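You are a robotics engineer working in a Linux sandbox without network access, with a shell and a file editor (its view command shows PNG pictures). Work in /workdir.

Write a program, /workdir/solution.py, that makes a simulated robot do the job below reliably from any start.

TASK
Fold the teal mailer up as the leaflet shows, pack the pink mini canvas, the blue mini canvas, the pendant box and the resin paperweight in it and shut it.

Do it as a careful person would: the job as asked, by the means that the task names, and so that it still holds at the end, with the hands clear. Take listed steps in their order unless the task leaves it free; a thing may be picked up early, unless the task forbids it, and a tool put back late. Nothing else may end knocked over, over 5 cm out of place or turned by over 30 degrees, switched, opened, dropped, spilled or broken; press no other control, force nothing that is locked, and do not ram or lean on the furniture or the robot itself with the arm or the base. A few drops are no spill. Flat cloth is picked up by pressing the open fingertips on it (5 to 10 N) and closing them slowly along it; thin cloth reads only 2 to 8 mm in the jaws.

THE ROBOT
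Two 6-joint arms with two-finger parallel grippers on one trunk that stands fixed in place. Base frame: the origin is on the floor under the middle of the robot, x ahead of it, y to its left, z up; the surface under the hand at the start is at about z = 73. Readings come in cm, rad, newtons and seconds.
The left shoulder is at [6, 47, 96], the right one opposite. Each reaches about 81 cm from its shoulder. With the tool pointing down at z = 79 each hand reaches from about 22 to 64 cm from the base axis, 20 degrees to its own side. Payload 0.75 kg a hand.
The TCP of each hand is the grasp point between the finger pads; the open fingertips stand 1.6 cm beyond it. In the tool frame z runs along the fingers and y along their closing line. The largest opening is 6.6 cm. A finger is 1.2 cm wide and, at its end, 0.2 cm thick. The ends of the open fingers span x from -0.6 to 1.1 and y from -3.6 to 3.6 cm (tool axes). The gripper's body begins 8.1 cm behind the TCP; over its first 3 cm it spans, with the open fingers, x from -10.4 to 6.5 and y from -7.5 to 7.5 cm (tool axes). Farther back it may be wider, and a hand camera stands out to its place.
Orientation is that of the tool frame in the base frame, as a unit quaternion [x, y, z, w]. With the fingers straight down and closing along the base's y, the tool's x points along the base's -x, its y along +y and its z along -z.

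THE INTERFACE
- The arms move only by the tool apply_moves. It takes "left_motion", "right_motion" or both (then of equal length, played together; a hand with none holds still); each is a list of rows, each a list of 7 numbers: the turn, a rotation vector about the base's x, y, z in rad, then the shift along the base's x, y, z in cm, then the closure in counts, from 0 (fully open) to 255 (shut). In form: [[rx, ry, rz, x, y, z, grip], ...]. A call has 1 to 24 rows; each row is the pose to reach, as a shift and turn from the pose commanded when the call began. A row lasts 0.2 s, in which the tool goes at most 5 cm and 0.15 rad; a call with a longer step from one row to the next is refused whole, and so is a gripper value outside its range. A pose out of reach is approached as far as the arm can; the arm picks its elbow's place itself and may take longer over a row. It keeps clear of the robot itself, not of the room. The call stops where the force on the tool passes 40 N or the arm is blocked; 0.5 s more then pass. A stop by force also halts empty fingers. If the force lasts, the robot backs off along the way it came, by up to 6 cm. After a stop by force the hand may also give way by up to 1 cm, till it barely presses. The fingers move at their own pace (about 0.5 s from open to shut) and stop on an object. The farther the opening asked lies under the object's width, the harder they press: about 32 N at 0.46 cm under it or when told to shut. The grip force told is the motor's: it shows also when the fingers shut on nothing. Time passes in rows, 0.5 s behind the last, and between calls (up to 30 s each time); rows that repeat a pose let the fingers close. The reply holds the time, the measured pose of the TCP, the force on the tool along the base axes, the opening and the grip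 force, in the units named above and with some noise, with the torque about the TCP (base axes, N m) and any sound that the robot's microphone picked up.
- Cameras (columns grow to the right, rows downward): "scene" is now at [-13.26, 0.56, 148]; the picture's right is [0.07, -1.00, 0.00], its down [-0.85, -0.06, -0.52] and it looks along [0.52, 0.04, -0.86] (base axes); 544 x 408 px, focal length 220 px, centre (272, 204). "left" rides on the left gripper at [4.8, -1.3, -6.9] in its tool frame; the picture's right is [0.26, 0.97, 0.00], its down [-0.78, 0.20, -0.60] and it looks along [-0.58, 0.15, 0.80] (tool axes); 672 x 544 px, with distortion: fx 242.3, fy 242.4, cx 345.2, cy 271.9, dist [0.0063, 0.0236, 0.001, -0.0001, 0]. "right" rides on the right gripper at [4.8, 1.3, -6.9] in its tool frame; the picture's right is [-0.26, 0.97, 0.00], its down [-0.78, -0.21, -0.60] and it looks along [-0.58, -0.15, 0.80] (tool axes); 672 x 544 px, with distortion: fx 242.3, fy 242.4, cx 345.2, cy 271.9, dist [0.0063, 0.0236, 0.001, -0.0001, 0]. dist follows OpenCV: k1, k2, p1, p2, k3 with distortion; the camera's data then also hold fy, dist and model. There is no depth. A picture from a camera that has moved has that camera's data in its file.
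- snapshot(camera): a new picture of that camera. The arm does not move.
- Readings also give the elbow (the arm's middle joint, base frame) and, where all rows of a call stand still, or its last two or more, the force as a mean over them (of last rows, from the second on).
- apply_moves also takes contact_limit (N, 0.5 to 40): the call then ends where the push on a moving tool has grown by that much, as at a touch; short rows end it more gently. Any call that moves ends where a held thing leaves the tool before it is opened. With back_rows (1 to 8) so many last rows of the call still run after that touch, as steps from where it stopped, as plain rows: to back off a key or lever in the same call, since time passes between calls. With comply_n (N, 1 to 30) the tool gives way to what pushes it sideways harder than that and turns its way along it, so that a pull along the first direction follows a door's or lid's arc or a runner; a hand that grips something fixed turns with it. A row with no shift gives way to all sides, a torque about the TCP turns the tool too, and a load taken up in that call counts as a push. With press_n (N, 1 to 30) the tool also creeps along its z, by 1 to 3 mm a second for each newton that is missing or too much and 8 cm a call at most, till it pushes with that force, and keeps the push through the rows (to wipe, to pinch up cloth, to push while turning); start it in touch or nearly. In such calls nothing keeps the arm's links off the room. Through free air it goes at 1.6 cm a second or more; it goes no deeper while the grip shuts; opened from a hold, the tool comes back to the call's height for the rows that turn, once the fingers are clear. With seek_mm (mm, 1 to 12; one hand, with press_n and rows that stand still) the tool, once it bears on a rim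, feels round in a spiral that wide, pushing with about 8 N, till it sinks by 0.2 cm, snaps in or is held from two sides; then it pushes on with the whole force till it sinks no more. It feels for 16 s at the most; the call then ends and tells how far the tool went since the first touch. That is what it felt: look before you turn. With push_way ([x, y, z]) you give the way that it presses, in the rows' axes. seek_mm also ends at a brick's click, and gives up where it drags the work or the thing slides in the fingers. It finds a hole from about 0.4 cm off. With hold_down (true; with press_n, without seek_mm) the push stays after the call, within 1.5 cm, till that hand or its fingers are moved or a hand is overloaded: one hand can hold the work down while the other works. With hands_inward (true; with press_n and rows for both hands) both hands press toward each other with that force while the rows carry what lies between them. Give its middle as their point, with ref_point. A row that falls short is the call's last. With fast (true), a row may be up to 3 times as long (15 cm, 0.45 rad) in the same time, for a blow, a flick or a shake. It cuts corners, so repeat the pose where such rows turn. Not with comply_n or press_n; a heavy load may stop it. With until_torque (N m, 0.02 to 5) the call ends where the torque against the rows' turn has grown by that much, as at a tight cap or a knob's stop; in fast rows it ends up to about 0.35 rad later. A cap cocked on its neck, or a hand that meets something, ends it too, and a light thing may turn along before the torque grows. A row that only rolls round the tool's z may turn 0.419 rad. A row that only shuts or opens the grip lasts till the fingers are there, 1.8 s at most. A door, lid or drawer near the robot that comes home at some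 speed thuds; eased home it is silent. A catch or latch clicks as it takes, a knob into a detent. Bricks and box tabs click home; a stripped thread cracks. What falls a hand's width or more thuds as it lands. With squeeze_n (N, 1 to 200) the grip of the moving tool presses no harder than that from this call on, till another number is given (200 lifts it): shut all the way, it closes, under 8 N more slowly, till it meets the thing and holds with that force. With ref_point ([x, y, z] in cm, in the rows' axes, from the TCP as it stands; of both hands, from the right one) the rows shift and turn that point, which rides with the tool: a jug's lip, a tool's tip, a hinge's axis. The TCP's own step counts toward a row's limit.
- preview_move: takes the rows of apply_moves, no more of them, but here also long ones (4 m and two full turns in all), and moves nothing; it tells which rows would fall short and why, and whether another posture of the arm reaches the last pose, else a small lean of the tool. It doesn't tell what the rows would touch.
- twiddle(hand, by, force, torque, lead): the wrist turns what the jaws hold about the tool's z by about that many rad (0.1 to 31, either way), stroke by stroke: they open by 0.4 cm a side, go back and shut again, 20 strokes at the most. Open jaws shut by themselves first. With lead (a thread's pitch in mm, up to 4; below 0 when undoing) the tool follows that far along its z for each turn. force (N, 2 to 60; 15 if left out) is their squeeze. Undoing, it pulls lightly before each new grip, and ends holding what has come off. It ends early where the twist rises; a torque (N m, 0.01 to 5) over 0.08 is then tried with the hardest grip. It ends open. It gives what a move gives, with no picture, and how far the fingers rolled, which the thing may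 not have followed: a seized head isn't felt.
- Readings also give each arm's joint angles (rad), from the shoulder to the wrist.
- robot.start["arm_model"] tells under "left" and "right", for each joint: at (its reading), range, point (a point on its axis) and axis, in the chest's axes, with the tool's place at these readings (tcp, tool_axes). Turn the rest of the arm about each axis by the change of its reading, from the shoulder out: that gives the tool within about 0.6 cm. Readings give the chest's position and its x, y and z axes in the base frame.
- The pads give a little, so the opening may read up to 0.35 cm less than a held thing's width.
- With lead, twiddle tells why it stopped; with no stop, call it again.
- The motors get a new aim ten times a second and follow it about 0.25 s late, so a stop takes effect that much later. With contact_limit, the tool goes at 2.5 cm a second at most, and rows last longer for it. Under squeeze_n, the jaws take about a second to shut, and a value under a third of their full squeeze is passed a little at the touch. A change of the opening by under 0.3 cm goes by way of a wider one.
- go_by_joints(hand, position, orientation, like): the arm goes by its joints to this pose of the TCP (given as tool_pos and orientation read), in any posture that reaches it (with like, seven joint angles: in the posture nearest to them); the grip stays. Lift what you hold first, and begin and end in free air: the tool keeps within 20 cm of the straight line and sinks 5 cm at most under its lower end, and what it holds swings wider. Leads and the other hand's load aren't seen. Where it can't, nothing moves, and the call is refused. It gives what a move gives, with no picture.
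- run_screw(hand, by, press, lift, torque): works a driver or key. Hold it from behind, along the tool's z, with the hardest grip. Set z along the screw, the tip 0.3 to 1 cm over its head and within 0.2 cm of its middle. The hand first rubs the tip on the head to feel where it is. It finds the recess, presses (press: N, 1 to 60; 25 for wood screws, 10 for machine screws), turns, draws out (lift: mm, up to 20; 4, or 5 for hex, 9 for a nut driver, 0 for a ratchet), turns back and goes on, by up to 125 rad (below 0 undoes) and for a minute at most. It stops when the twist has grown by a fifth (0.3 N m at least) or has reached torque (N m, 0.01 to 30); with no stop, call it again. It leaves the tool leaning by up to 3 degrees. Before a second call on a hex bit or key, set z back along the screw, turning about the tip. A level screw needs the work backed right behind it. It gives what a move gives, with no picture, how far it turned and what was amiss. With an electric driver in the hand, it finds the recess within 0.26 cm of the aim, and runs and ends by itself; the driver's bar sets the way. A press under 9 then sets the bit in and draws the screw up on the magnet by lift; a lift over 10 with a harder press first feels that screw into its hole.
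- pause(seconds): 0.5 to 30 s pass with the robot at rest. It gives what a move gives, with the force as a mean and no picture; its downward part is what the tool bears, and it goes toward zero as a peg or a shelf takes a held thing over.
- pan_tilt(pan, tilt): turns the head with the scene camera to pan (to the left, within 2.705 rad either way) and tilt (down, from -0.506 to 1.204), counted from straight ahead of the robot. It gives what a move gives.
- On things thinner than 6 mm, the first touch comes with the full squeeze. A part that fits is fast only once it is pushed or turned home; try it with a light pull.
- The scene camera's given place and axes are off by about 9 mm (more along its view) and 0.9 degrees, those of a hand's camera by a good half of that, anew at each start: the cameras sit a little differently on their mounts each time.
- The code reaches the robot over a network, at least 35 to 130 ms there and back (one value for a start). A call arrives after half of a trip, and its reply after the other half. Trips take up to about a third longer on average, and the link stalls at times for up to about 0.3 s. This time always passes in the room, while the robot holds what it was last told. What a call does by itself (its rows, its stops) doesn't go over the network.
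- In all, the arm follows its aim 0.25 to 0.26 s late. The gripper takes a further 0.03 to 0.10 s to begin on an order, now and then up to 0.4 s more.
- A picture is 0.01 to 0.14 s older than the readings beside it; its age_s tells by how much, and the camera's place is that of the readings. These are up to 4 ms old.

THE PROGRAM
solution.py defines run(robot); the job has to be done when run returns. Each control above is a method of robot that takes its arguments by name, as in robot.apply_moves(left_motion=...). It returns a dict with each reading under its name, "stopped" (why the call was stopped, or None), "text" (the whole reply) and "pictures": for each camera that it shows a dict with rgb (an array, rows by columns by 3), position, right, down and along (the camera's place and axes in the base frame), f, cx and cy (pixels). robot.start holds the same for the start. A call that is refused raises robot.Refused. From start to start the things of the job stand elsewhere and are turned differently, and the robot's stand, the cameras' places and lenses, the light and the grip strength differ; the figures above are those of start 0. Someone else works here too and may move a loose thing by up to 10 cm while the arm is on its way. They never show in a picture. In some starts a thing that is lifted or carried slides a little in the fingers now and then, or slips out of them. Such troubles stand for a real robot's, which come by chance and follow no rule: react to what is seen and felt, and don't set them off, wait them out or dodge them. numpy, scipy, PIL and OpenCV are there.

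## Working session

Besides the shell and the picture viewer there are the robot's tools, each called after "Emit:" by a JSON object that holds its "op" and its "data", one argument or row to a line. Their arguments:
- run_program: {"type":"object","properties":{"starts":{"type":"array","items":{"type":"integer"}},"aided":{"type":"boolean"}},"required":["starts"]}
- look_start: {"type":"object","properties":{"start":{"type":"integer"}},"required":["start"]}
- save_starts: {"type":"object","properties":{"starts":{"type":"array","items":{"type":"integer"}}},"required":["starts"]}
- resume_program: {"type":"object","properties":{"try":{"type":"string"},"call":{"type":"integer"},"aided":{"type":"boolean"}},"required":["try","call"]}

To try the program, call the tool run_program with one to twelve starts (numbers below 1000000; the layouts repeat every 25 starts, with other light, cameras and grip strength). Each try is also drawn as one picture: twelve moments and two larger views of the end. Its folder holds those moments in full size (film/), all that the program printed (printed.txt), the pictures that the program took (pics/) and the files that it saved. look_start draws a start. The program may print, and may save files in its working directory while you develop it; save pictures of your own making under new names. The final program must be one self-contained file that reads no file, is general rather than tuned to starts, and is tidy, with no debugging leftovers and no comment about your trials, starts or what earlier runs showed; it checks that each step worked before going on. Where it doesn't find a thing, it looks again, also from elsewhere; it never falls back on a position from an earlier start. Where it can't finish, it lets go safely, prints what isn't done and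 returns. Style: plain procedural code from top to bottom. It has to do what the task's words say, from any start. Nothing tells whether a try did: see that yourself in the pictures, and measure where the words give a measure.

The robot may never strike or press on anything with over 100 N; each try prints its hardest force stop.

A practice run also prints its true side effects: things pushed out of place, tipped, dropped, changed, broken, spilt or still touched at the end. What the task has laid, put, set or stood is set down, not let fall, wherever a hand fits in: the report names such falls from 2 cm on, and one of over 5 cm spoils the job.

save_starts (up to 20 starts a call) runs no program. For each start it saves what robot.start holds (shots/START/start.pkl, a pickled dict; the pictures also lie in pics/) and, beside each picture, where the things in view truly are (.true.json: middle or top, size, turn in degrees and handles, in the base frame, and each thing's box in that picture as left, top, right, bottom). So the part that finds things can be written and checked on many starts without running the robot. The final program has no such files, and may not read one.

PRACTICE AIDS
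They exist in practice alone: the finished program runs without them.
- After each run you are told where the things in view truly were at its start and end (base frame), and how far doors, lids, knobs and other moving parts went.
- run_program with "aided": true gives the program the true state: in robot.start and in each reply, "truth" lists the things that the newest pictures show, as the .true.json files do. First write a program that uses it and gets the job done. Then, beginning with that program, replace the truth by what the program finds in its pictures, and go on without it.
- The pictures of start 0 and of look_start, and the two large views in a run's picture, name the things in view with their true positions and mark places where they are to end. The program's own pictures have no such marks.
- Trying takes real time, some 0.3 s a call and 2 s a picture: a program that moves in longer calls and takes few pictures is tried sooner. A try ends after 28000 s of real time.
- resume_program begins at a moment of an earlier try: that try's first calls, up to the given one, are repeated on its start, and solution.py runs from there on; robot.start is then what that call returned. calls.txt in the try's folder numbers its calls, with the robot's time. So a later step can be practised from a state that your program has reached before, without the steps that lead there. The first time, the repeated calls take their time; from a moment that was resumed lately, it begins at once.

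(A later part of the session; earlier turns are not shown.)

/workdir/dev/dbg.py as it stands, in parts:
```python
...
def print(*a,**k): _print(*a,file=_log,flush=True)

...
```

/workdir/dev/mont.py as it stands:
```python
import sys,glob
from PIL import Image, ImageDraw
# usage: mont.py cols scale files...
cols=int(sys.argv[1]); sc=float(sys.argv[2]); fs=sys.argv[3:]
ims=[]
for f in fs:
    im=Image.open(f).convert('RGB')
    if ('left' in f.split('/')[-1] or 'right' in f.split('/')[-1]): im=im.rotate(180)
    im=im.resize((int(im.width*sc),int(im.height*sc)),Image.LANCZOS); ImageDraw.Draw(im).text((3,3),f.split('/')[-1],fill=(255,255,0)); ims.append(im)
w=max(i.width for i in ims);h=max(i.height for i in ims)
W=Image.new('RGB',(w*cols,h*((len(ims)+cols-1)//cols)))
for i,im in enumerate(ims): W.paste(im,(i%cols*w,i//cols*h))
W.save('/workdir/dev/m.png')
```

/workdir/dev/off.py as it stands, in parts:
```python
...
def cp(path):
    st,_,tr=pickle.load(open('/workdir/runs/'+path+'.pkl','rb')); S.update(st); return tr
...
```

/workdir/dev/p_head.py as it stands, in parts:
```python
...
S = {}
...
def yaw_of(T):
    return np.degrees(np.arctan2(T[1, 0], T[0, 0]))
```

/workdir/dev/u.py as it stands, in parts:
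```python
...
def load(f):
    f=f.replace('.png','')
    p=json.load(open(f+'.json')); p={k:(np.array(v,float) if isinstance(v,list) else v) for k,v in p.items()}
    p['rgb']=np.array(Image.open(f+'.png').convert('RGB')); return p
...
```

```bash
cd /workdir/dev; cat k2.py j1.py j12.py j13.py j14.py dbg.py mk.sh last.sh off.py; ls ../runs/065_start14/pics; cat ../runs/065_start14/log.txt | cut -c1-260
```

```text
CHEAT=True
def pitched(out, lean, pitch=30):
    return rolled(out, int(out[0]), lean) @ turn_about([0, 1, 0], pitch)
def corner(finger=0, opening=6.6):
    return np.array([-0.2, finger * opening / 2, 1.64])
def on_wing(side, s, back, x=9.0, slant=15):
    turns, shifts = fold({'back': back})
    k, out = NAMES.index('wing' + side), outward(side)
    away = out * cosine(slant) + np.array([0, sine(slant), 0])
    return at(turns[k] @ [x * out[0], 17.6, 0] + shifts[k], turns[k] @ frame(-away, s * UP), tip_of())
def hold_lid(side):
    a = S['angles']['back']
    s = better_way_round(lambda s: [on_wing(side, s, a, 18), on_wing(side, s, a), on_wing(side, s, 100)], 'right')
    travel('right', on_wing(side, s, a, 18), TABLE + 24, grip=0)
    settle('right', on_wing(side, s, a, 18))
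    t0=S['twist']['right'].copy()
    look('right', {'back': 6}, 2, mailer_moves=False)
    print('twist',np.degrees(Rot.from_matrix(S['twist']['right']).as_rotvec()),S['shift']['right'],s)
    a = S['angles']['back']
    move('right', on_wing(side, s, a, 16), on_wing(side, s, a))
    settle('right', on_wing(side, s, a))
    move('right', *[on_wing(side, s, a)] * 3, grip=255, squeeze_n=200, touching=True)
    S['held'] = np.linalg.inv(S['mailer']) @ aim_of('right'), a, S['mailer']
    lean_lid(82)
    rep('wing',cam='scene',h='right')
def lean_lid(to):
    grasp, start, M = S['held']
    turn = turn_about([1, 0, 0], to - start)
    crease = np.array([0, 5.9, CARD / 2])
    move('right', M @ pose(turn, crease - turn @ crease) @ grasp, touching=True, turn=0.06)
def close_side(side):
    out = outward(side); s = int(out[0])
    def tip_at(x, y, z, lean, pitch=30, w=0.0):
        return at(out * x + [0, y, z], pitched(out, lean, pitch), corner(-s, w)), counts(w)
    travel('left', tip_at(24.5, 2, 9, -35)[0], TABLE + 24, grip=0)
    look('left', {'outer' + side: 12, 'back': 6}, 2)
    play({'left': [tip_at(24.5, 2, 3, -42), tip_at(23.5, 2, 1.4, -42)]})
    rep('under',corner())
    play({'left': [tip_at(18, 2, 1.6, -42), tip_at(14, 2, 3.0, -42)]}, step=2, touching=True); rep('mid',corner())
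    play({'left': [tip_at(11, 2.5, 4.6, -42), tip_at(9.9, 3, 4.8, -40)]}, step=1.5, touching=True); rep('up',corner())
    checkpoint('outer')
    def round_b(d, r=2.0):
        p = np.array([9.82, 5.96]) + r * np.array([cosine(d), sine(d)]) + 0.25 * np.array([sine(d), -cosine(d)])
        return tip_at(p[0], 4, p[1], -35)
    play({'left': [round_b(d) for d in (90, 110, 130)]}, step=1, touching=True); rep('b130',corner())
    play({'left': [round_b(d) for d in (150, 165)]}, step=1, touching=True); rep('b165',corner())
    def astride(t, lean, d=3.6):
        inner = out * 9.14 + UP * 5.96 + [0, 4.2, 0] - d * arc(out, t) + arc(out, 90 + t) * 0.2
        w = (9.9 - inner @ out) / cosine(lean) if lean < 0 else (out * 9.9 + UP * 5.96 - inner) @ arc(out, lean)
        return at(inner, pitched(out, lean), corner(-s, w)), counts(w)
    play({'left': [tip_at(7, 4.2, 7.4, -20, w=3), tip_at(5.8, 4.2, 7.5, -20, w=5.2), tip_at(5.8, 4.2, 7.5, -28, w=5.2)]}, step=0.7, turn=0.08, touching=True); rep('over',corner(-s,5.2))
    checkpoint('held')
    for steps in (((-20,-28),(-20,-28),(-10,-20),(0,-12)),((10,-4),(20,4),(32,10),(44,14)),((56,14),(68,12),(78,8),(86,4),(88,2),(88,2))):
        ok = play({'left': [astride(*a) for a in steps]}, touching=True, squeeze_n=14, step=0.5, turn=0.06)
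        rep('%d' % steps[-1][0],corner(s,S['now']['left_grip_width']))
        if not ok: return
    checkpoint('astride')
def run(robot):
    restore(robot,'/workdir/runs/046_start14/cp_creased.pkl')
    S['angles'].update(back=71,outerL=33,outerR=31,bearR=78,lid=0)
    f = better_way_round(lambda s: [on_flap(FRONT, s, 82, 8.5)])
    take_flap(FRONT,'front',f); g=np.linalg.inv(S['mailer'])@on_flap(FRONT,f,S['angles']['front']); goal=flat_pose(41,28,90)
    move('left', *[M @ g for M in slide_way(S['mailer'], goal, wrap(90 - yaw_of(S['mailer'])))], touching=True); S['mailer']=goal
    bend(FRONT,'front',f,94); leave_flap(FRONT,'front',f,87); S['angles']['front']=84
    rep('carried',cam='scene')
    travel('left', at([24.5,2,9],pitched(outward('R'),-35),corner()), TABLE + 24, grip=0)
    look('left', {'outerR': 12, 'back': 8}, 2)
    checkpoint('station')
    hold_lid('L')
    checkpoint('anchored')
    close_side('R')
CHEAT=True
def tilted(side, slope):
    """The mailer's pose when it is tipped up on a side wall's crease."""
    out = outward(side)
    turn = turn_about(np.cross(UP, out), slope)
    return S['mailer'] @ pose(turn, out * 9.82 - turn @ out * 9.82)

def crease_sides(goal):
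    rest = S['angles']['front']
    by = wrap(yaw_of(goal) - yaw_of(S['mailer']))
    def grasp(s):
        return np.linalg.inv(S['mailer']) @ on_flap(FRONT, s, rest)
    s = better_way_round(lambda s: [on_flap(FRONT, s, rest, 8.5), goal @ grasp(s)])
    take_flap(FRONT, 'front', s)
    g = grasp(s)
    move('left', *[M @ g for M in slide_way(S['mailer'], goal, by)], touching=True)
    S['mailer'] = goal
    for side in 'RL':
        for a,b in ((0,20),(20,45),(45,68)):
            move('left', *[tilted(side, c) @ g for c in np.linspace(a,b,5)[1:]], touching=True, turn=0.09)
            snapshot('scene'); show('tilt %s %d'%(side,b))
        wait(20)
        move('left', *[tilted(side, c) @ g for c in np.linspace(68,0,12)[1:]], touching=True, turn=0.09)
        snapshot('scene'); show('back')
    leave_flap(FRONT, 'front', s, rest)
    S['angles'].update(outerR=40,outerL=40)
    return see_mailer({'front': 8,'outerR':20,'outerL':20,'back':8}, 2)
def run(robot):
    restore(robot,'/workdir/runs/045_start14/cp_fearR.pkl')
    print(crease_sides(flat_pose(40,40,90))); checkpoint('creased'); snapshot('scene'); show('end')
CHEAT=True
exec(open('/workdir/dev/j4.py').read().split('def roll_side')[0])
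def pitched(out, lean, pitch=30):
    return rolled(out, int(out[0]), lean) @ turn_about([0, 1, 0], pitch)
def corner(finger=0, opening=6.6):
    return np.array([-0.2, finger * opening / 2, 1.64])
def roll_side(side):
    out = outward(side); s = int(out[0]); Y=np.array([0,4.2,0])
    edge = side_point(side, S['angles']['outer' + side], roll_of(side), 21.9)
    def over(edge, gap=0.0):
        return at(edge + Y + 2.1 * arc(out, -23) + arc(out, 67) * (0.2 + gap), pitched(out, 47), corner(-s))
    def pushing(lean):
        return at(out*5.6+UP*7.7+Y, pitched(out, lean), corner(-s))
    move('left', shifted(over(edge, 2), UP * 4), over(edge, 1.5), grip=0)
    settle('left', over(edge, 1.5))
    move('left', over(edge, -0.4), over(out * 7.5 + UP * min(edge[2] - 0.8, 9.7)), over(out * 4.6 + UP * 8.2), pushing(40), touching=True, step=1.5)
    snapshot('left'); show('ceiling',tip=corner(-s))
    move('left', *[pushing(a) for a in range(34, -27, -6)], touching=True)
    S['angles'].update({'outer'+side:80,'top'+side:66,'inner'+side:5})
    look('left',{'outer'+side:6,'top'+side:6,'inner'+side:4},2)
    show('rolled',tip=corner(-s)); checkpoint('held')
    finish(side)
def finish(side):
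    out = outward(side); s = int(out[0]); Y=np.array([0,4.2,0])
    def astride(t,lean,tight=0.0,d=3.6):
        inner=out*9.14+UP*5.96+Y-d*arc(out,t)+arc(out,90+t)*0.2
        n=arc(out,lean); tipw=((out*9.9-inner)@out)/cosine(lean); w=(tipw if lean<0 else (out*9.9+UP*5.96-inner)@n)-tight
        return at(inner,pitched(out,lean),corner(-s,w)),counts(w)
    for steps in (((-22,-28),(-20,-28),(-20,-28),(-10,-20),(0,-12)),((10,-4),(20,4),(32,10),(44,14)),((56,14),(68,12),(78,8),(86,4),(88,2),(88,2))):
        ok = play({'left': [astride(*a) for a in steps]}, touching=True, squeeze_n=14, step=0.5, turn=0.06)
        snapshot('left'); show('%d' % steps[-1][0],tip=corner(s,S['now']['left_grip_width']))
        if not ok: return
    checkpoint('astride')
    press_home(side)
def press_home(side):
    out = outward(side)
    p=(np.linalg.inv(S['mailer'])@aim_of('left')@[*corner(),1])[:3]
    def low(z,pitch): return at([p[0],p[1],z],pitched(out,0,pitch),corner())
    for z,pitch in ((2.0,38),(1.3,45),(0.7,48),(0.1,48),(-0.5,48),(-1.1,48),(-1.7,48)):
        ok=move('left',low(z,pitch),low(z,pitch),touching=True,step=0.5,turn=0.06); snapshot('left'); show('low %s'%z,tip=corner())
        if not ok: break
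    move('left',*[aim_of('left')]*3,grip=255,squeeze_n=10,touching=True); snapshot('left'); snapshot('scene'); show('squeezed')
    move('left', low(2,45), touching=True)
    move('left', aim_of('left'), aim_of('left'), grip=counts(4), squeeze_n=200, touching=True)
    rebase('left')
    snapshot('left'); show('open')
def run(robot):
    restore(robot,'/workdir/runs/053_start14/cp_upright.pkl')
    roll_side('R')
CHEAT=True
def run(robot):
    restore(robot,'/workdir/runs/061_start14/cp_astride.pkl'); NC[0]=308; rebase('left')
    def still(g,n,rows=3,**k): 
        note(S['robot'].apply_moves(left_motion=[[0,0,0,0,0,0,g]]*rows,squeeze_n=n,**k)); snapshot('left'); show('g%d n%d'%(g,n)); print({a:b for a,b in tangles().items() if a in('topR','innerR','outerR','back','front')})
    still(255,5,6)
    still(255,5,10,press_n=25,push_way=[0,0,-1])
    still(255,5,10,press_n=30,push_way=[0,0,-1])
    still(counts(1.2),5,10,press_n=30,push_way=[0,0,-1])
    still(255,8,10,press_n=30,push_way=[0,0,-1])
    still(255,20,10,press_n=30,push_way=[0,0,-1])
    still(counts(3),200,5)
CHEAT=True
def run(robot):
    restore(robot,'/workdir/runs/061_start14/cp_astride.pkl'); NC[0]=322; rebase('left'); S['grip']['left']=counts(3)
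    snapshot('scene'); true_mailer(); side='R'; out=outward(side); s=1
    def rep(t):
        snapshot('left'); show(t,tip=tip_of(-s)); print({a:b for a,b in tangles().items() if a in('topR','innerR','outerR','back','front')})
    move('left',shifted(aim_of('left'),UP*10)); rep('off')
    def over(h): return at(out*9.3+UP*(6.3+h)+[0,-0.5,0]+1.8*arc(out,-12)+arc(out,78)*0.2,rolled(out,s,55),tip_of(-s))
    move('left',over(5),grip=0); S['angles'].update(tangles()); look('left',{},2); rep('over')
    move('left',over(1.2)); settle('left',over(1.2))
    for h in (0.2,-0.4,-1.0,-1.6,-2.2,-2.8,-3.4):
        ok=move('left',over(h),over(h),touching=True,step=0.4); rep('press %s'%h)
        if not ok: break
    print(S['now']['text'])
    move('left',over(4)); rep('off'); wait(10); rep('later')
import pickle,time,os
np.set_printoptions(precision=2,suppress=True,linewidth=200)
TR={}
_note=note
def note(r):
    for e in r.get('truth',[]): TR[e['name']]=e
    if 'truth' in r: S['truth']=r['truth']
    if 'heard' in r.get('text',''): print('   HEARD',NC[0],[l for l in r['text'].split('\n') if 'heard' in l])
    if r.get('stopped'): print('  STOP',str(r['stopped'])[:110])
    return _note(r)
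SHORT={'front wall':'front','back wall':'back','lid':'lid','tuck flap':'tuck'}
for _s,_S in (('left','L'),('right','R')):
    for _a,_b in (('front ear','fear'),('back ear','bear'),('outer wall','outer'),('wall top','top'),('inner wall','inner'),('lid wing','wing')): SHORT[_s+' '+_a]=_b+_S
def tangles(cur=True):
    return {SHORT[e['name'][12:]]:e['now'] for e in (S.get('truth',[]) if cur else TR.values()) if 'now' in e}
def fmt(d,lim=1.5): return ' '.join(f"{n}={a:.0f}" for n,a in sorted(d.items()) if abs(a)>=lim)
def angs():
    m=TR.get('teal mailer'); s='' if m is None else f"{m['centre']} y{m['yaw']:.0f} t{m['tilt']:.0f} "
    return s+fmt(tangles())
def extra(r):
    return [l[:260] for l in r['text'].split('\n') if not any(l.startswith(k) for k in ('t:','left_','right_','chest','head','left joints','right joints','stops so','stopped in'))]
def show(tag,h='left',tip=None):
    r=S['now']; tip=tip_of() if tip is None else tip
    print(f"{NC[0]} {tag} {h[0]} {where(h,tip).round(1)} F{np.array(r[h+'_ft_force']).round(0)} w{r[h+'_grip_width']:.1f} | {angs()}",*extra(r))
def true_mailer():
    m=TR['teal mailer']; S['mailer']=flat_pose(*m['centre'][:2],m['yaw'])
_look=look; NL=[0]
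def look(hand,*a,**k):
    t=time.process_time(); M0=S['mailer']; A0=dict(S['angles']); g0=np.linalg.inv(M0)@true_pose(hand)@S['mount'][hand]
    ok=_look(hand,*a,**k); pic,cam,ang,n,tot=S['fit']; M=S['mailer']; m=TR.get('teal mailer'); ta=tangles()
    e='' if m is None else f"err {M[:2,3]-m['centre'][:2]} {wrap(yaw_of(M)-m['yaw']):.1f}"
    d=' '.join(f"{q}={v:.0f}"+(f"({ta[q]:.0f})" if q in ta else '') for q,v in ang.items() if q in ((a[0] if a else k.get('loose')) or {}))
    print(f"{NC[0]} look{NL[0]} {hand[0]} {'ok' if ok else 'FAIL'} {n}/{tot} {e} {d} {time.process_time()-t:.1f}s")
    pickle.dump(dict(pic={q:v for q,v in pic.items() if q not in('white','teal','light','is_teal','grid')},guess=g0,before=A0,cam=cam,angles=ang,args=(a,k),truth=tangles(False),hand=hand,ok=ok),open(f'look{NL[0]:03d}.pkl','wb')); NL[0]+=1
    if not ok and CHEAT:
        snapshot('scene'); true_mailer(); S['angles'].update(tangles()); return True
    return ok
CHEAT=False
NC=[0]
class Spy:
    def __init__(s,r): s.r=r; s.start=r.start; s.Refused=r.Refused
    def __getattr__(s,n):
        def f(**k):
            NC[0]+=1; return getattr(s.r,n)(**k)
        return f
def checkpoint(name):
    print('CHECKPOINT',name,NC[0],'t',S['now']['t'])
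    pickle.dump(({k:v for k,v in S.items() if k not in('robot','now','fit')},NC[0],TR),open(f'cp_{name}.pkl','wb'))
def restore(robot,path):
    st,NC[0],tr=pickle.load(open(path,'rb')); S.update(st); TR.update(tr); S['robot']=Spy(robot); note(robot.start); S.setdefault('usual',dict(S['twist']))
_print=print; _log=open('log.txt','a')
def print(*a,**k): _print(*a,file=_log,flush=True)

def rep(t,tip=None,cam='left',h='left'):
    snapshot(cam); show(t,h,tip=tip)
#!/bin/bash
cd /workdir/dev; cat p_head.py p_model.py p_see.py p_finger.py p_arm.py p_move.py p_look.py p_ops.py dbg.py "$@" > ../solution.py; python3 -m py_compile ../solution.py; date
#!/bin/bash
# last.sh [grep -v pattern] : logs of the newest run
cd /workdir; date; n=$(ls -d runs/* | tail -1 | sed 's/_.*//'); for d in ${n}_*; do echo "== $d"; grep -v -E "${1:-^$}" $d/log.txt | cut -c1-${2:-230}; done
import pickle
for f in 'p_head p_model p_see p_finger p_arm p_move p_look p_ops'.split(): exec(open(f'/workdir/dev/{f}.py').read())
np.set_printoptions(precision=2,suppress=True,linewidth=200)
def cp(path):
    st,_,tr=pickle.load(open('/workdir/runs/'+path+'.pkl','rb')); S.update(st); return tr
def _box(x,y,z,d=0.9):
    g=np.array(np.meshgrid(*[np.linspace(a,b,int((b-a)/d)+2) for a,b in (x,y,z)],indexing='ij')).reshape(3,-1).T
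    lo,hi=g.min(0),g.max(0); return g[((g==lo)|(g==hi)).any(1)]
PARTS={'rail':_box((-2,2.3),(-7.5,7.5),(-11.7,-8.1)),'cube':_box((4,6.5),(-2.3,2.3),(-10,-7)),'wrist':_box((-2.5,2.5),(-2.5,2.5),(-24,-11.7)),
 'box':_box((-2.2,2.2),(-2.3,2.3),(-1.6,1.6))@turn_about([0,1,0],-30).T+[-8.5,0,-10.9]}
def finger_points(w,s):
    P=[]
    for t in np.arange(0,9.7,0.5):
        x0,x1=max(-0.2-0.03*t-0.3*max(0,t-3),-1.8),min(0.85+0.21*t,1.9); y1=min(0.2+0.416*t,3.1)
        P+=[(x,s*(w/2+y),1.64-t) for x in np.linspace(x0,x1,4) for y in np.linspace(0,y1,4)]
    return np.array(P)
FAR=[cv2.distanceTransform((CHART!=k).astype(np.uint8),cv2.DIST_L2,5)/20 for k in range(len(NAMES))]
def clearance(T,angles,w=0.3,skip=(),skip_fingers=()):
    """T: tool pose in the mailer frame -> sorted list of (gap, part, panel)"""
    out=[]; sh=fold(angles)
    for part,P in {**PARTS,'f+':finger_points(w,1),'f-':finger_points(w,-1)}.items():
        Q=P@T[:3,:3].T+T[:3,3]; out.append((round(Q[:,2].min(),1),part,'table'))
        for k,n in enumerate(NAMES):
            if n in skip or (part[0]=='f' and n in skip_fingers): continue
            L=(Q-sh[1][k])@sh[0][k]; c=np.clip((L[:,0]+24)*20,0,959).astype(int); r=np.clip((L[:,1]+14)*20,0,899).astype(int)
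            out.append((round(max(0,np.hypot(FAR[k][r,c],L[:,2]).min()-0.14),1),part,n))
    return sorted(out)
def rel(T): return np.linalg.inv(S['mailer'])@T
def worst(lst,n=3): return ' '.join(f'{g:.1f}:{p}/{q}' for g,p,q in lst[:n])
HANDPTS=np.vstack(list(PARTS.values()))[::7]
def trouble(hand,poses,detail=False):
    q,w=posture(hand,poses[0]); T=as_read(hand,poses[0]); lo,hi=S['chain'][hand]['range'].T; qs=[]; bad=w
    for goal in poses:
        for T in between(T,as_read(hand,goal),8,0.3):
            q1,miss=inverse(S['chain'][hand],T,q); jump=np.abs(q1-q).max(); q=q1; qs.append(q)
            P=HANDPTS@T[:3,:3].T+T[:3,3]; wr=T[:3,3]-20*T[:3,2]; d=np.linalg.norm(wr-S['chain'][hand]['points'][1])
            low=P[P[:,2]<90]
            bad=max(bad,miss+3*max(0,0.15-np.minimum(q-lo,hi-q).min())+(0.3*max(0,22-low[:,0].min()) if len(low) else 0)+0.2*max(0,24-d)+0.3*max(0,d-58)+max(0,jump-0.6)+0.05*abs(q[3]))
            if bad>3 and not detail: return bad
    return (bad,np.degrees(np.array(qs))) if detail else bad
def footprint(M,angles):
    P=rim_points(fold(angles),np.array([0,0,50.]),RIM)[0]@M[:3,:3].T+M[:3,3]; return P.min(0),P.max(0)
263_left.json
263_left.png
265_left.json
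265_left.png
273_scene.json
273_scene.png
275_left.json
275_left.png
280_right.json
280_right.png
286_scene.json
286_scene.png
288_left.json
288_left.png
290_left.json
290_left.png
292_left.json
292_left.png
294_left.json
294_left.png
296_left.json
296_left.png
298_left.json
298_left.png
300_left.json
300_left.png
302_left.json
302_left.png
304_left.json
304_left.png
306_left.json
306_left.png
229 look0 l ok 67/148 err [0.06 0.21] 0.1 front=83(82) 0.2s
231 taken l [-2.4 -6.2  3. ] F[-13.   3.   3.] w0.2 | [40.2, 39.3, 73.2] y92 t0 back=71 bearL=76 bearR=78 fearL=78 fearR=74 front=83 outerL=33 outerR=31
237 carried l [-2.6 -6.6  8.8] F[-1.  1. -7.] w4.0 | [40.8, 28.1, 73.1] y91 t0 back=71 bearL=76 fearL=79 fearR=73 front=85 outerL=27
239 look1 l ok 132/259 err [-0.66  0.13] -0.8 back=70(71) outerR=24(24) 0.2s
CHECKPOINT station 239 t 482.0
244 look2 r ok 134/280 err [-0.66  0.13] -0.8 back=72 0.1s
twist [-4.49 -3.17  1.9 ] [1.66 0.12 0.41] 1
250 wing r [-9.   7.7 11.9] F[ -9. -12.   7.] w0.2 | [40.9, 28.3, 73.6] y90 t2 bearL=76 fearL=79 outerL=27
CHECKPOINT anchored 250 t 495.8
252 look3 l ok 124/249 err [-0.46 -0.32] -1.2 back=78 outerR=23 0.2s
254 under l [23.2  2.1  1.2] F[4. 3. 4.] w0.0 | [40.9, 28.3, 73.6] y91 t2 bearL=76 bearR=78 outerL=27 outerR=24
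256 mid l [14.5  1.9  3. ] F[13.  4. -8.] w0.0 | [41.3, 27.3, 73.3] y86 t1 bearL=76 bearR=82 fearR=79 innerR=4 outerR=54 topR=5 wingL=4
258 up l [10.4  2.7  4.7] F[14.  2. -8.] w0.0 | [41.2, 27.4, 73.4] y88 t1 bearL=76 bearR=88 fearR=88 innerR=2 outerR=85 topR=3 wingL=2
CHECKPOINT outer 258 t 503.0
260 b130 l [9.1 3.7 7.7] F[0. 3. 5.] w0.0 | [41.2, 27.5, 73.3] y88 t1 bearL=76 bearR=90 fearR=90 innerR=6 outerR=90 topR=8 wingL=2
262 b165 l [8.5 3.8 6.9] F[0. 3. 9.] w0.0 | [41.2, 27.5, 73.3] y88 t1 bearL=76 bearR=94 fearR=92 innerR=12 outerR=91 topR=16 wingL=2
264 over l [6.3 3.9 7.6] F[4. 0. 7.] w5.2 | [41.4, 27.4, 73.3] y88 t1 back=81 bearL=76 bearR=104 fearR=99 innerR=13 outerR=92 topR=33 wingL=2
CHECKPOINT held 264 t 508.0
266 0 l [10.3  3.8  5.5] F[-11.   3.   5.] w4.5 | [41.4, 27.4, 73.4] y88 t1 back=82 bearL=76 bearR=92 fearR=95 innerR=12 outerR=91 topR=53 wingL=3
268 44 l [10.4  4.   5. ] F[-10.   2.   6.] w4.0 | [41.3, 27.5, 73.5] y88 t3 back=83 bearL=76 bearR=89 fearR=88 innerR=44 outerR=85 topR=67 wingL=2
270 88 l [10.2  3.8  4.1] F[ 5. -5. 18.] w1.4 | [41.2, 27.6, 73.3] y89 t1 back=80 bearL=76 bearR=89 fearR=89 innerR=72 outerR=87 topR=62 wingL=2
CHECKPOINT astride 270 t 516.1
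```

```bash
cd /workdir/dev; P=../runs/065_start14/pics; python3 mont.py 3 0.75 $P/286_scene.png $P/294_left.png $P/298_left.png $P/300_left.png $P/302_left.png $P/304_left.png $P/306_left.png $P/280_right.png $P/273_scene.png; ls ../runs/065_start14 ../runs/065_start14/film
```

```text
../runs/065_start14:
calls.txt
cp_anchored.pkl
cp_astride.pkl
cp_held.pkl
cp_outer.pkl
cp_station.pkl
film
film.png
log.txt
look000.pkl
look001.pkl
look002.pkl
look003.pkl
pics
printed.txt
solution.py

../runs/065_start14/film:
00_0s.png
01_25s.png
02_49s.png
03_67s.png
04_112s.png
05_141s.png
06_184s.png
07_235s.png
08_293s.png
09_349s.png
10_457s.png
11_516s.png
```

View /workdir/dev/m.png

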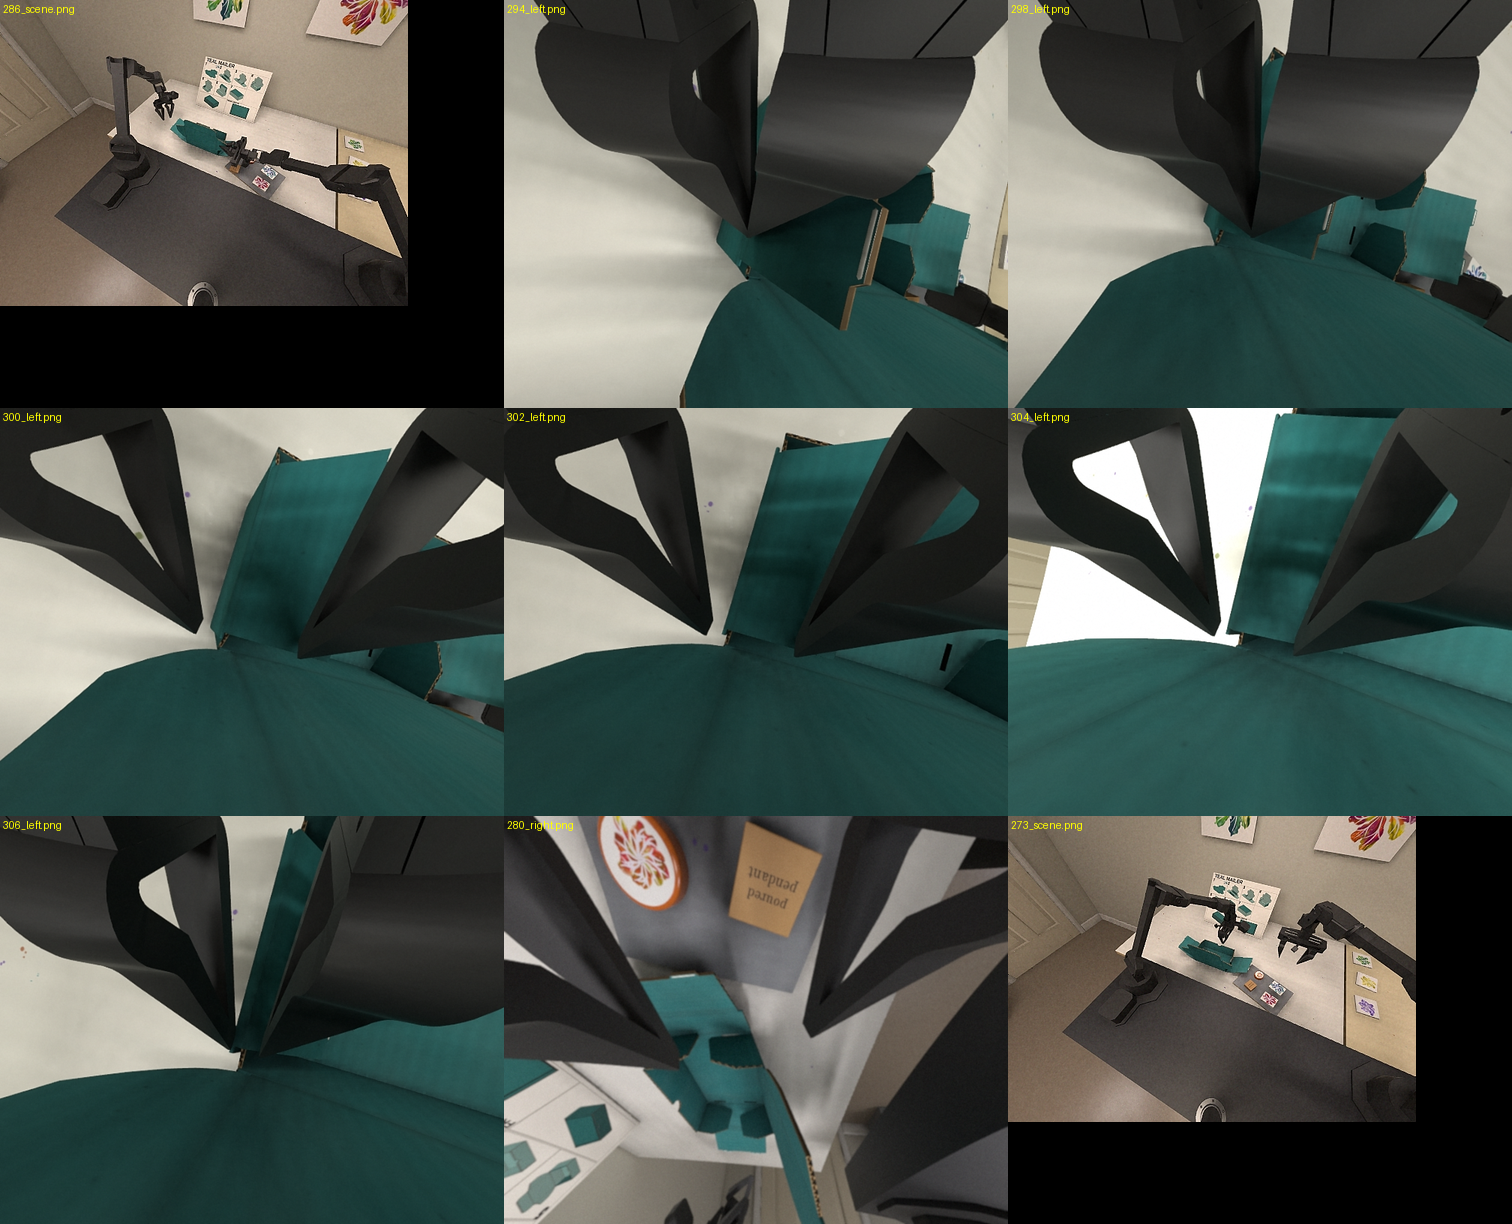

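```bash
cd /workdir/dev; P=../runs/065_start14; python3 mont.py 2 1.1 $P/pics/306_left.png $P/pics/304_left.png $P/film/11_516s.png; cat $P/printed.txt | tail -30 | cut -c1-300; tail -8 $P/calls.txt | cut -c1-250
```

```text
263 508.0 s apply_moves
264 508.1 s snapshot
265 510.2 s apply_moves
266 510.3 s snapshot
267 513.4 s apply_moves
268 513.5 s snapshot
269 516.1 s apply_moves
270 516.2 s snapshot
```

View /workdir/dev/m.png

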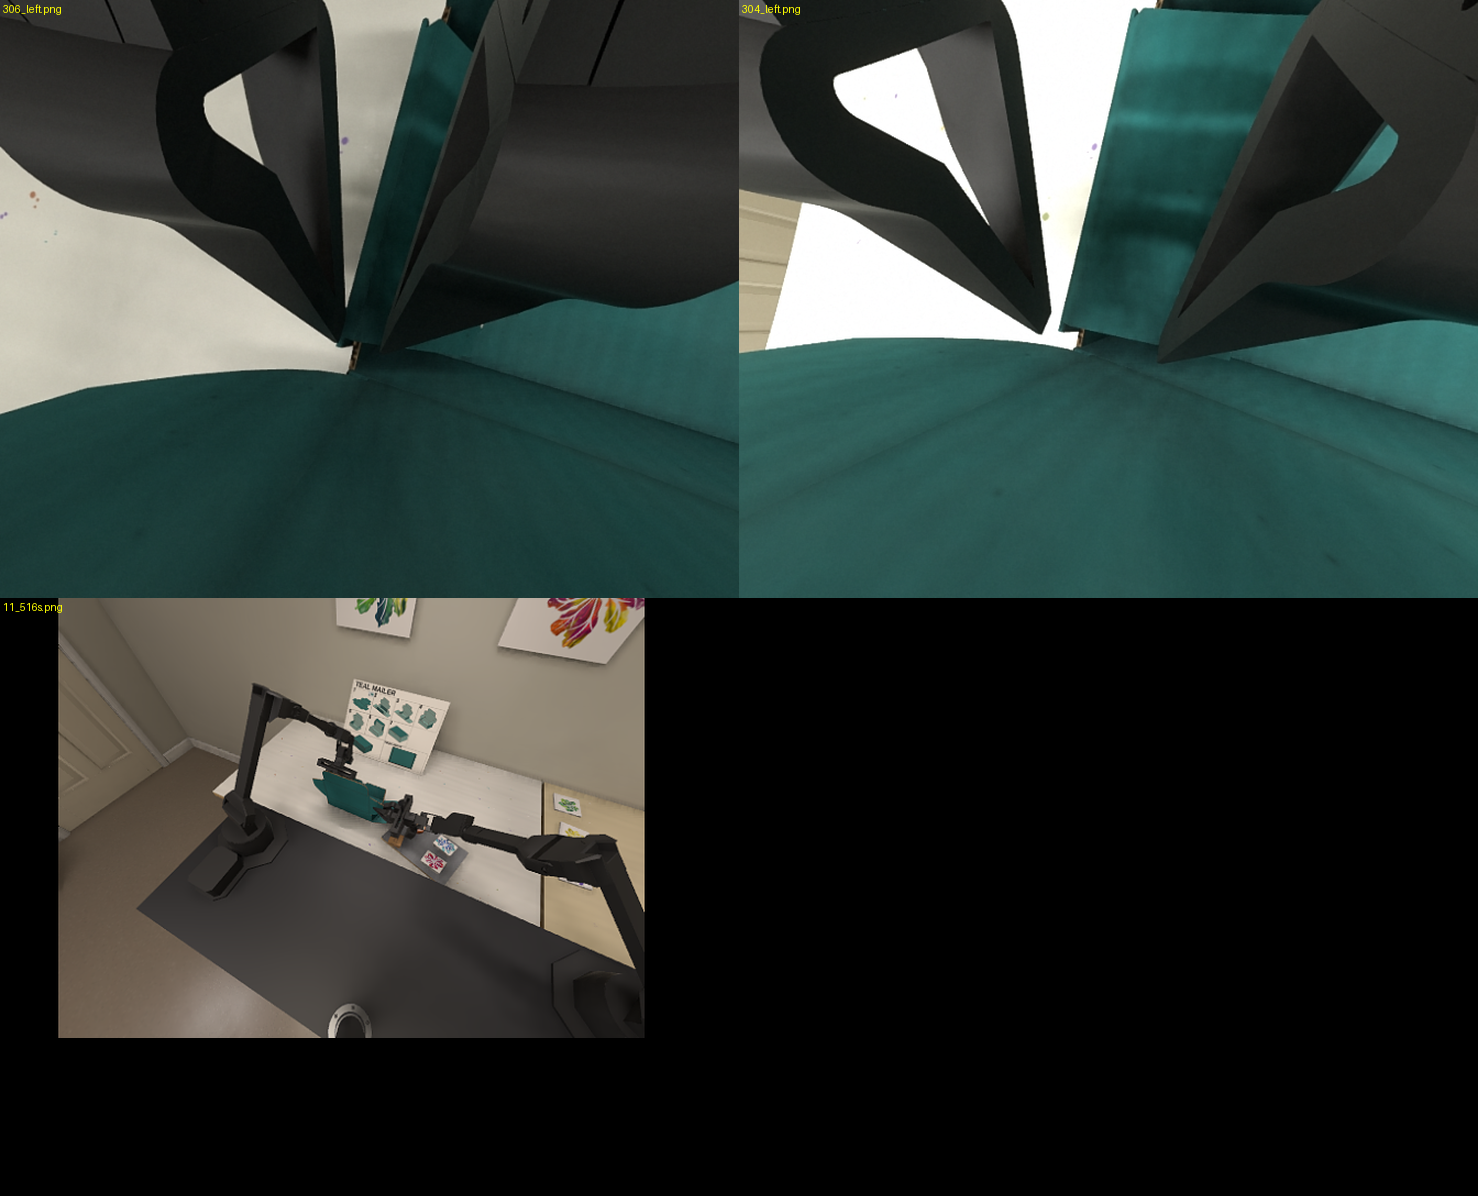

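View /workdir/runs/065_start14/film.png

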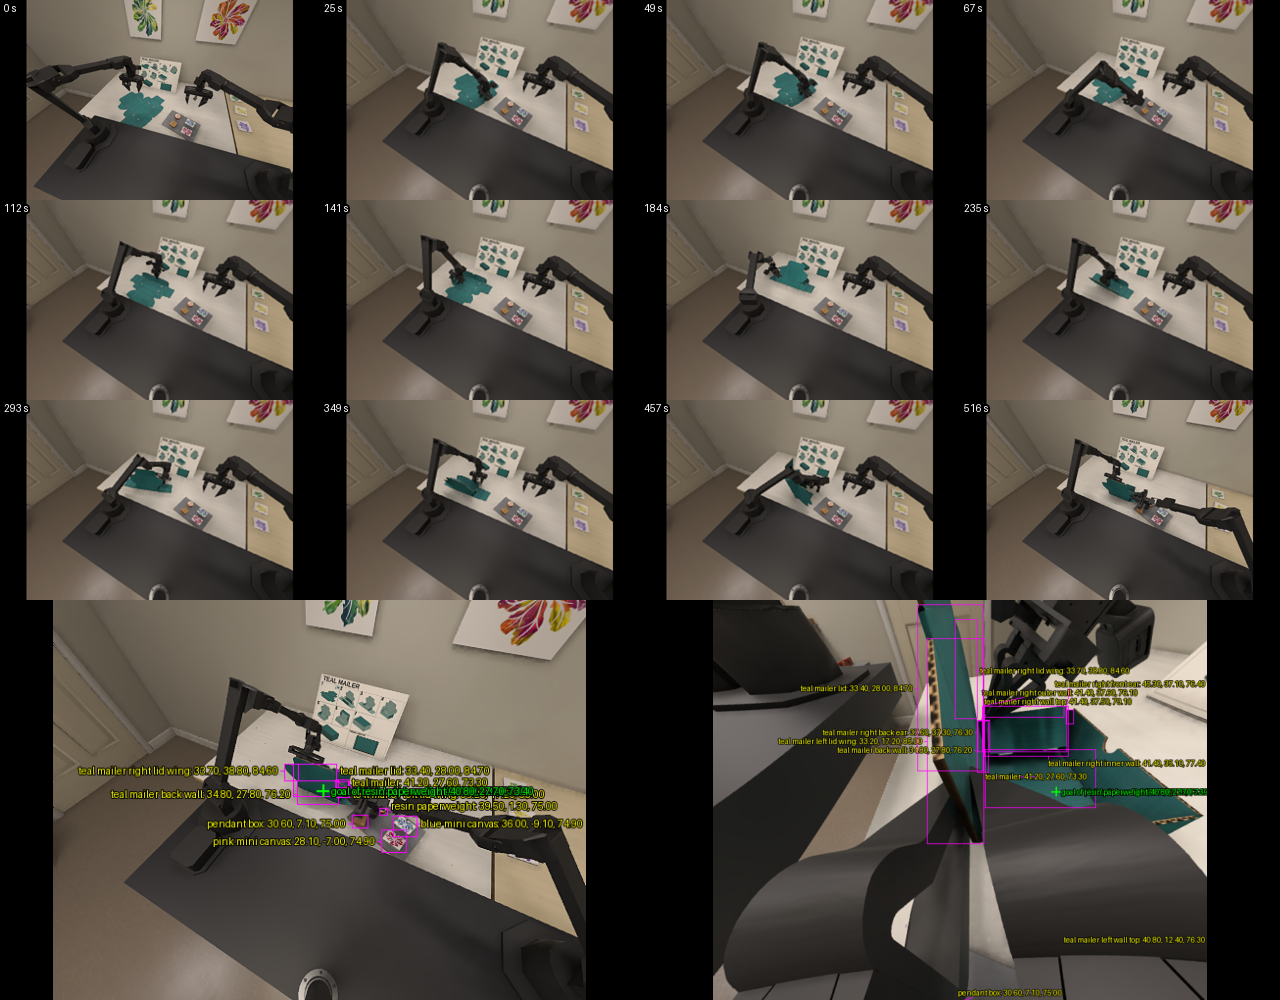

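```bash
cd /workdir/dev; cat p_finger.py | sed -n 30,63p; cat lk.py; cat > t19.py <<'E'
exec(open('/workdir/dev/off.py').read())
import json
from PIL import Image
def loadpic(p):
    d=json.load(open(p+'.json')); d['rgb']=np.array(Image.open(p+'.png').convert('RGB')); return d
for name,pic in (('held','300'),('astride','306')):
    tr=cp('065_start14/cp_'+name)
    print(name,'twist',np.degrees(Rot.from_matrix(S['twist']['left']).as_rotvec()),S['shift']['left'],S['mailer'][:3,3],yaw_of(S['mailer']),tr['teal mailer'])
    print(json.load(open(f'../runs/065_start14/pics/{pic}_left.json')))
for name in ('station','anchored','outer'):
    tr=cp('065_start14/cp_'+name)
    print(name,'twist',np.degrees(Rot.from_matrix(S['twist']['left']).as_rotvec()),S['shift']['left'],S['mailer'][:3,3],yaw_of(S['mailer']),tr['teal mailer']['centre'],tr['teal mailer']['yaw'])
E
python3 t19.py
```

```text
    rise = np.zeros_like(top)
    rise[:, 1:-1] = top[:, 2:] - top[:, :-2]
    good = ((rise[:, mid] >= rise[:, mid - 1]) & (rise[:, mid] > rise[:, mid + 1]) & (top[:, mid - 3] < 0.33)
            & (top[:, mid + 3] > 1.7 * top[:, mid - 3]) & (top[:, mid + 3] > 0.33) & (rise[:, mid] > 0.06))
    best = mid[np.argmin(np.where(good, np.abs(offs[mid]), 1e3), 1)]
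    p, q, r = (rise[np.arange(len(a)), best + i] for i in (-1, 0, 1))
    off = offs[best] + np.clip(0.5 * (p - r) / np.minimum(p - 2 * q + r, -1e-6), -0.5, 0.5)
    return a + off[:, None] * normal, normal, good.any(1)


def fit_mount(pic, mount, opening):
    """The camera's true pose in the tool frame, from the open fingers' outlines; and the share of them that matched."""
    pieces = finger_edges(opening)
    doubt = np.array([0.01, 0.01, 0.01, 0.4, 0.4, 0.4])
    v = np.zeros(6)
    for reach in (45, 30, 20, 12, 6, 4, 3):
        goal, normal, found = finger_steps(pic, mount @ nudge(v * doubt), pieces, reach)

        def miss(u):
            return np.sum((project(pic, mount @ nudge(u * doubt), pieces[:, 0]) - goal) * normal, 1)[found]

        for _ in range(4):
            e = miss(v)
            J = np.array([(miss(v + 1e-3 * d) - e) / 1e-3 for d in np.eye(6)]).T
            width = max(0.6, reach / 4)
            w = 0.5 / width ** 2 / (1 + (e / width) ** 2)
            v = v - np.linalg.solve(J.T @ (J * w[:, None]) + np.eye(6), J.T @ (w * e) + v)
    return mount @ nudge(v * doubt), np.sum(np.abs(miss(v)) < 1.2) / len(pieces)


def nominal_mount(hand):
    s = 1 if hand == 'left' else -1
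    along, right = np.array([-0.577, 0.153 * s, 0.802]), np.array([0.256 * s, 0.967, 0.0])
    return camera_of({'right': right, 'down': np.cross(along, right), 'along': along, 'position': [4.8, -1.28 * s, -6.93]})
import sys
from v import *
ims=[]
for f in sys.argv[2:]:
    r,n=f.split(':'); d=pickle.load(open(glob.glob(f'/workdir/runs/{r}*/look{int(n):03d}.pkl')[0],'rb'))
    ims.append(draw(d['pic'],d['cam'],d['angles'],float(sys.argv[1]),True))
tile(ims,2 if len(ims)!=3 and len(ims)<5 else 3)
held twist [ 5.03 -3.19  5.41] [-0.   -0.   -1.48] [40.44 27.98 73.  ] 89.83360485454762 {'name': 'teal mailer', 'centre': [41.4, 27.4, 73.3], 'size': [19.6, 11.8, 0.3], 'yaw': 88.0, 'tilt': 1, 'foot_top_z': [73.0, 73.6]}
{'position': [37.14, 39.02, 90.55], 'right': [-0.2383, 0.9502, -0.2006], 'down': [0.9707, 0.24, -0.0161], 'along': [0.0329, -0.1985, -0.9796], 'f': 242.3, 'cx': 345.2, 'cy': 271.9, 'fy': 242.4, 'dist': [0.0063, 0.0236, 0.001, -0.0001, 0], 'model': 'radial', 'age_s': 0.021}
astride twist [ 5.03 -3.19  5.41] [-0.   -0.   -1.48] [40.44 27.98 73.  ] 89.83360485454762 {'name': 'teal mailer', 'centre': [41.2, 27.6, 73.3], 'size': [19.6, 11.8, 0.3], 'yaw': 89.0, 'tilt': 1, 'foot_top_z': [73.0, 73.6]}
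{'position': [36.99, 34.72, 88.13], 'right': [-0.2298, 0.9291, 0.2896], 'down': [0.9719, 0.2033, 0.1186], 'along': [0.0514, 0.3087, -0.9498], 'f': 242.3, 'cx': 345.2, 'cy': 271.9, 'fy': 242.4, 'dist': [0.0063, 0.0236, 0.001, -0.0001, 0], 'model': 'radial', 'age_s': 0.026}
station twist [ 2.86 -1.38  2.79] [0.   0.   0.14] [40.14 28.23 73.  ] 90.24908656995537 [40.8, 28.1, 73.1] 91.0
anchored twist [ 2.86 -1.38  2.79] [0.   0.   0.14] [40.14 28.23 73.  ] 90.24908656995537 [40.9, 28.3, 73.6] 90.0
outer twist [ 5.03 -3.19  5.41] [-0.   -0.   -1.48] [40.44 27.98 73.  ] 89.83360485454762 [41.2, 27.4, 73.4] 88.0
```

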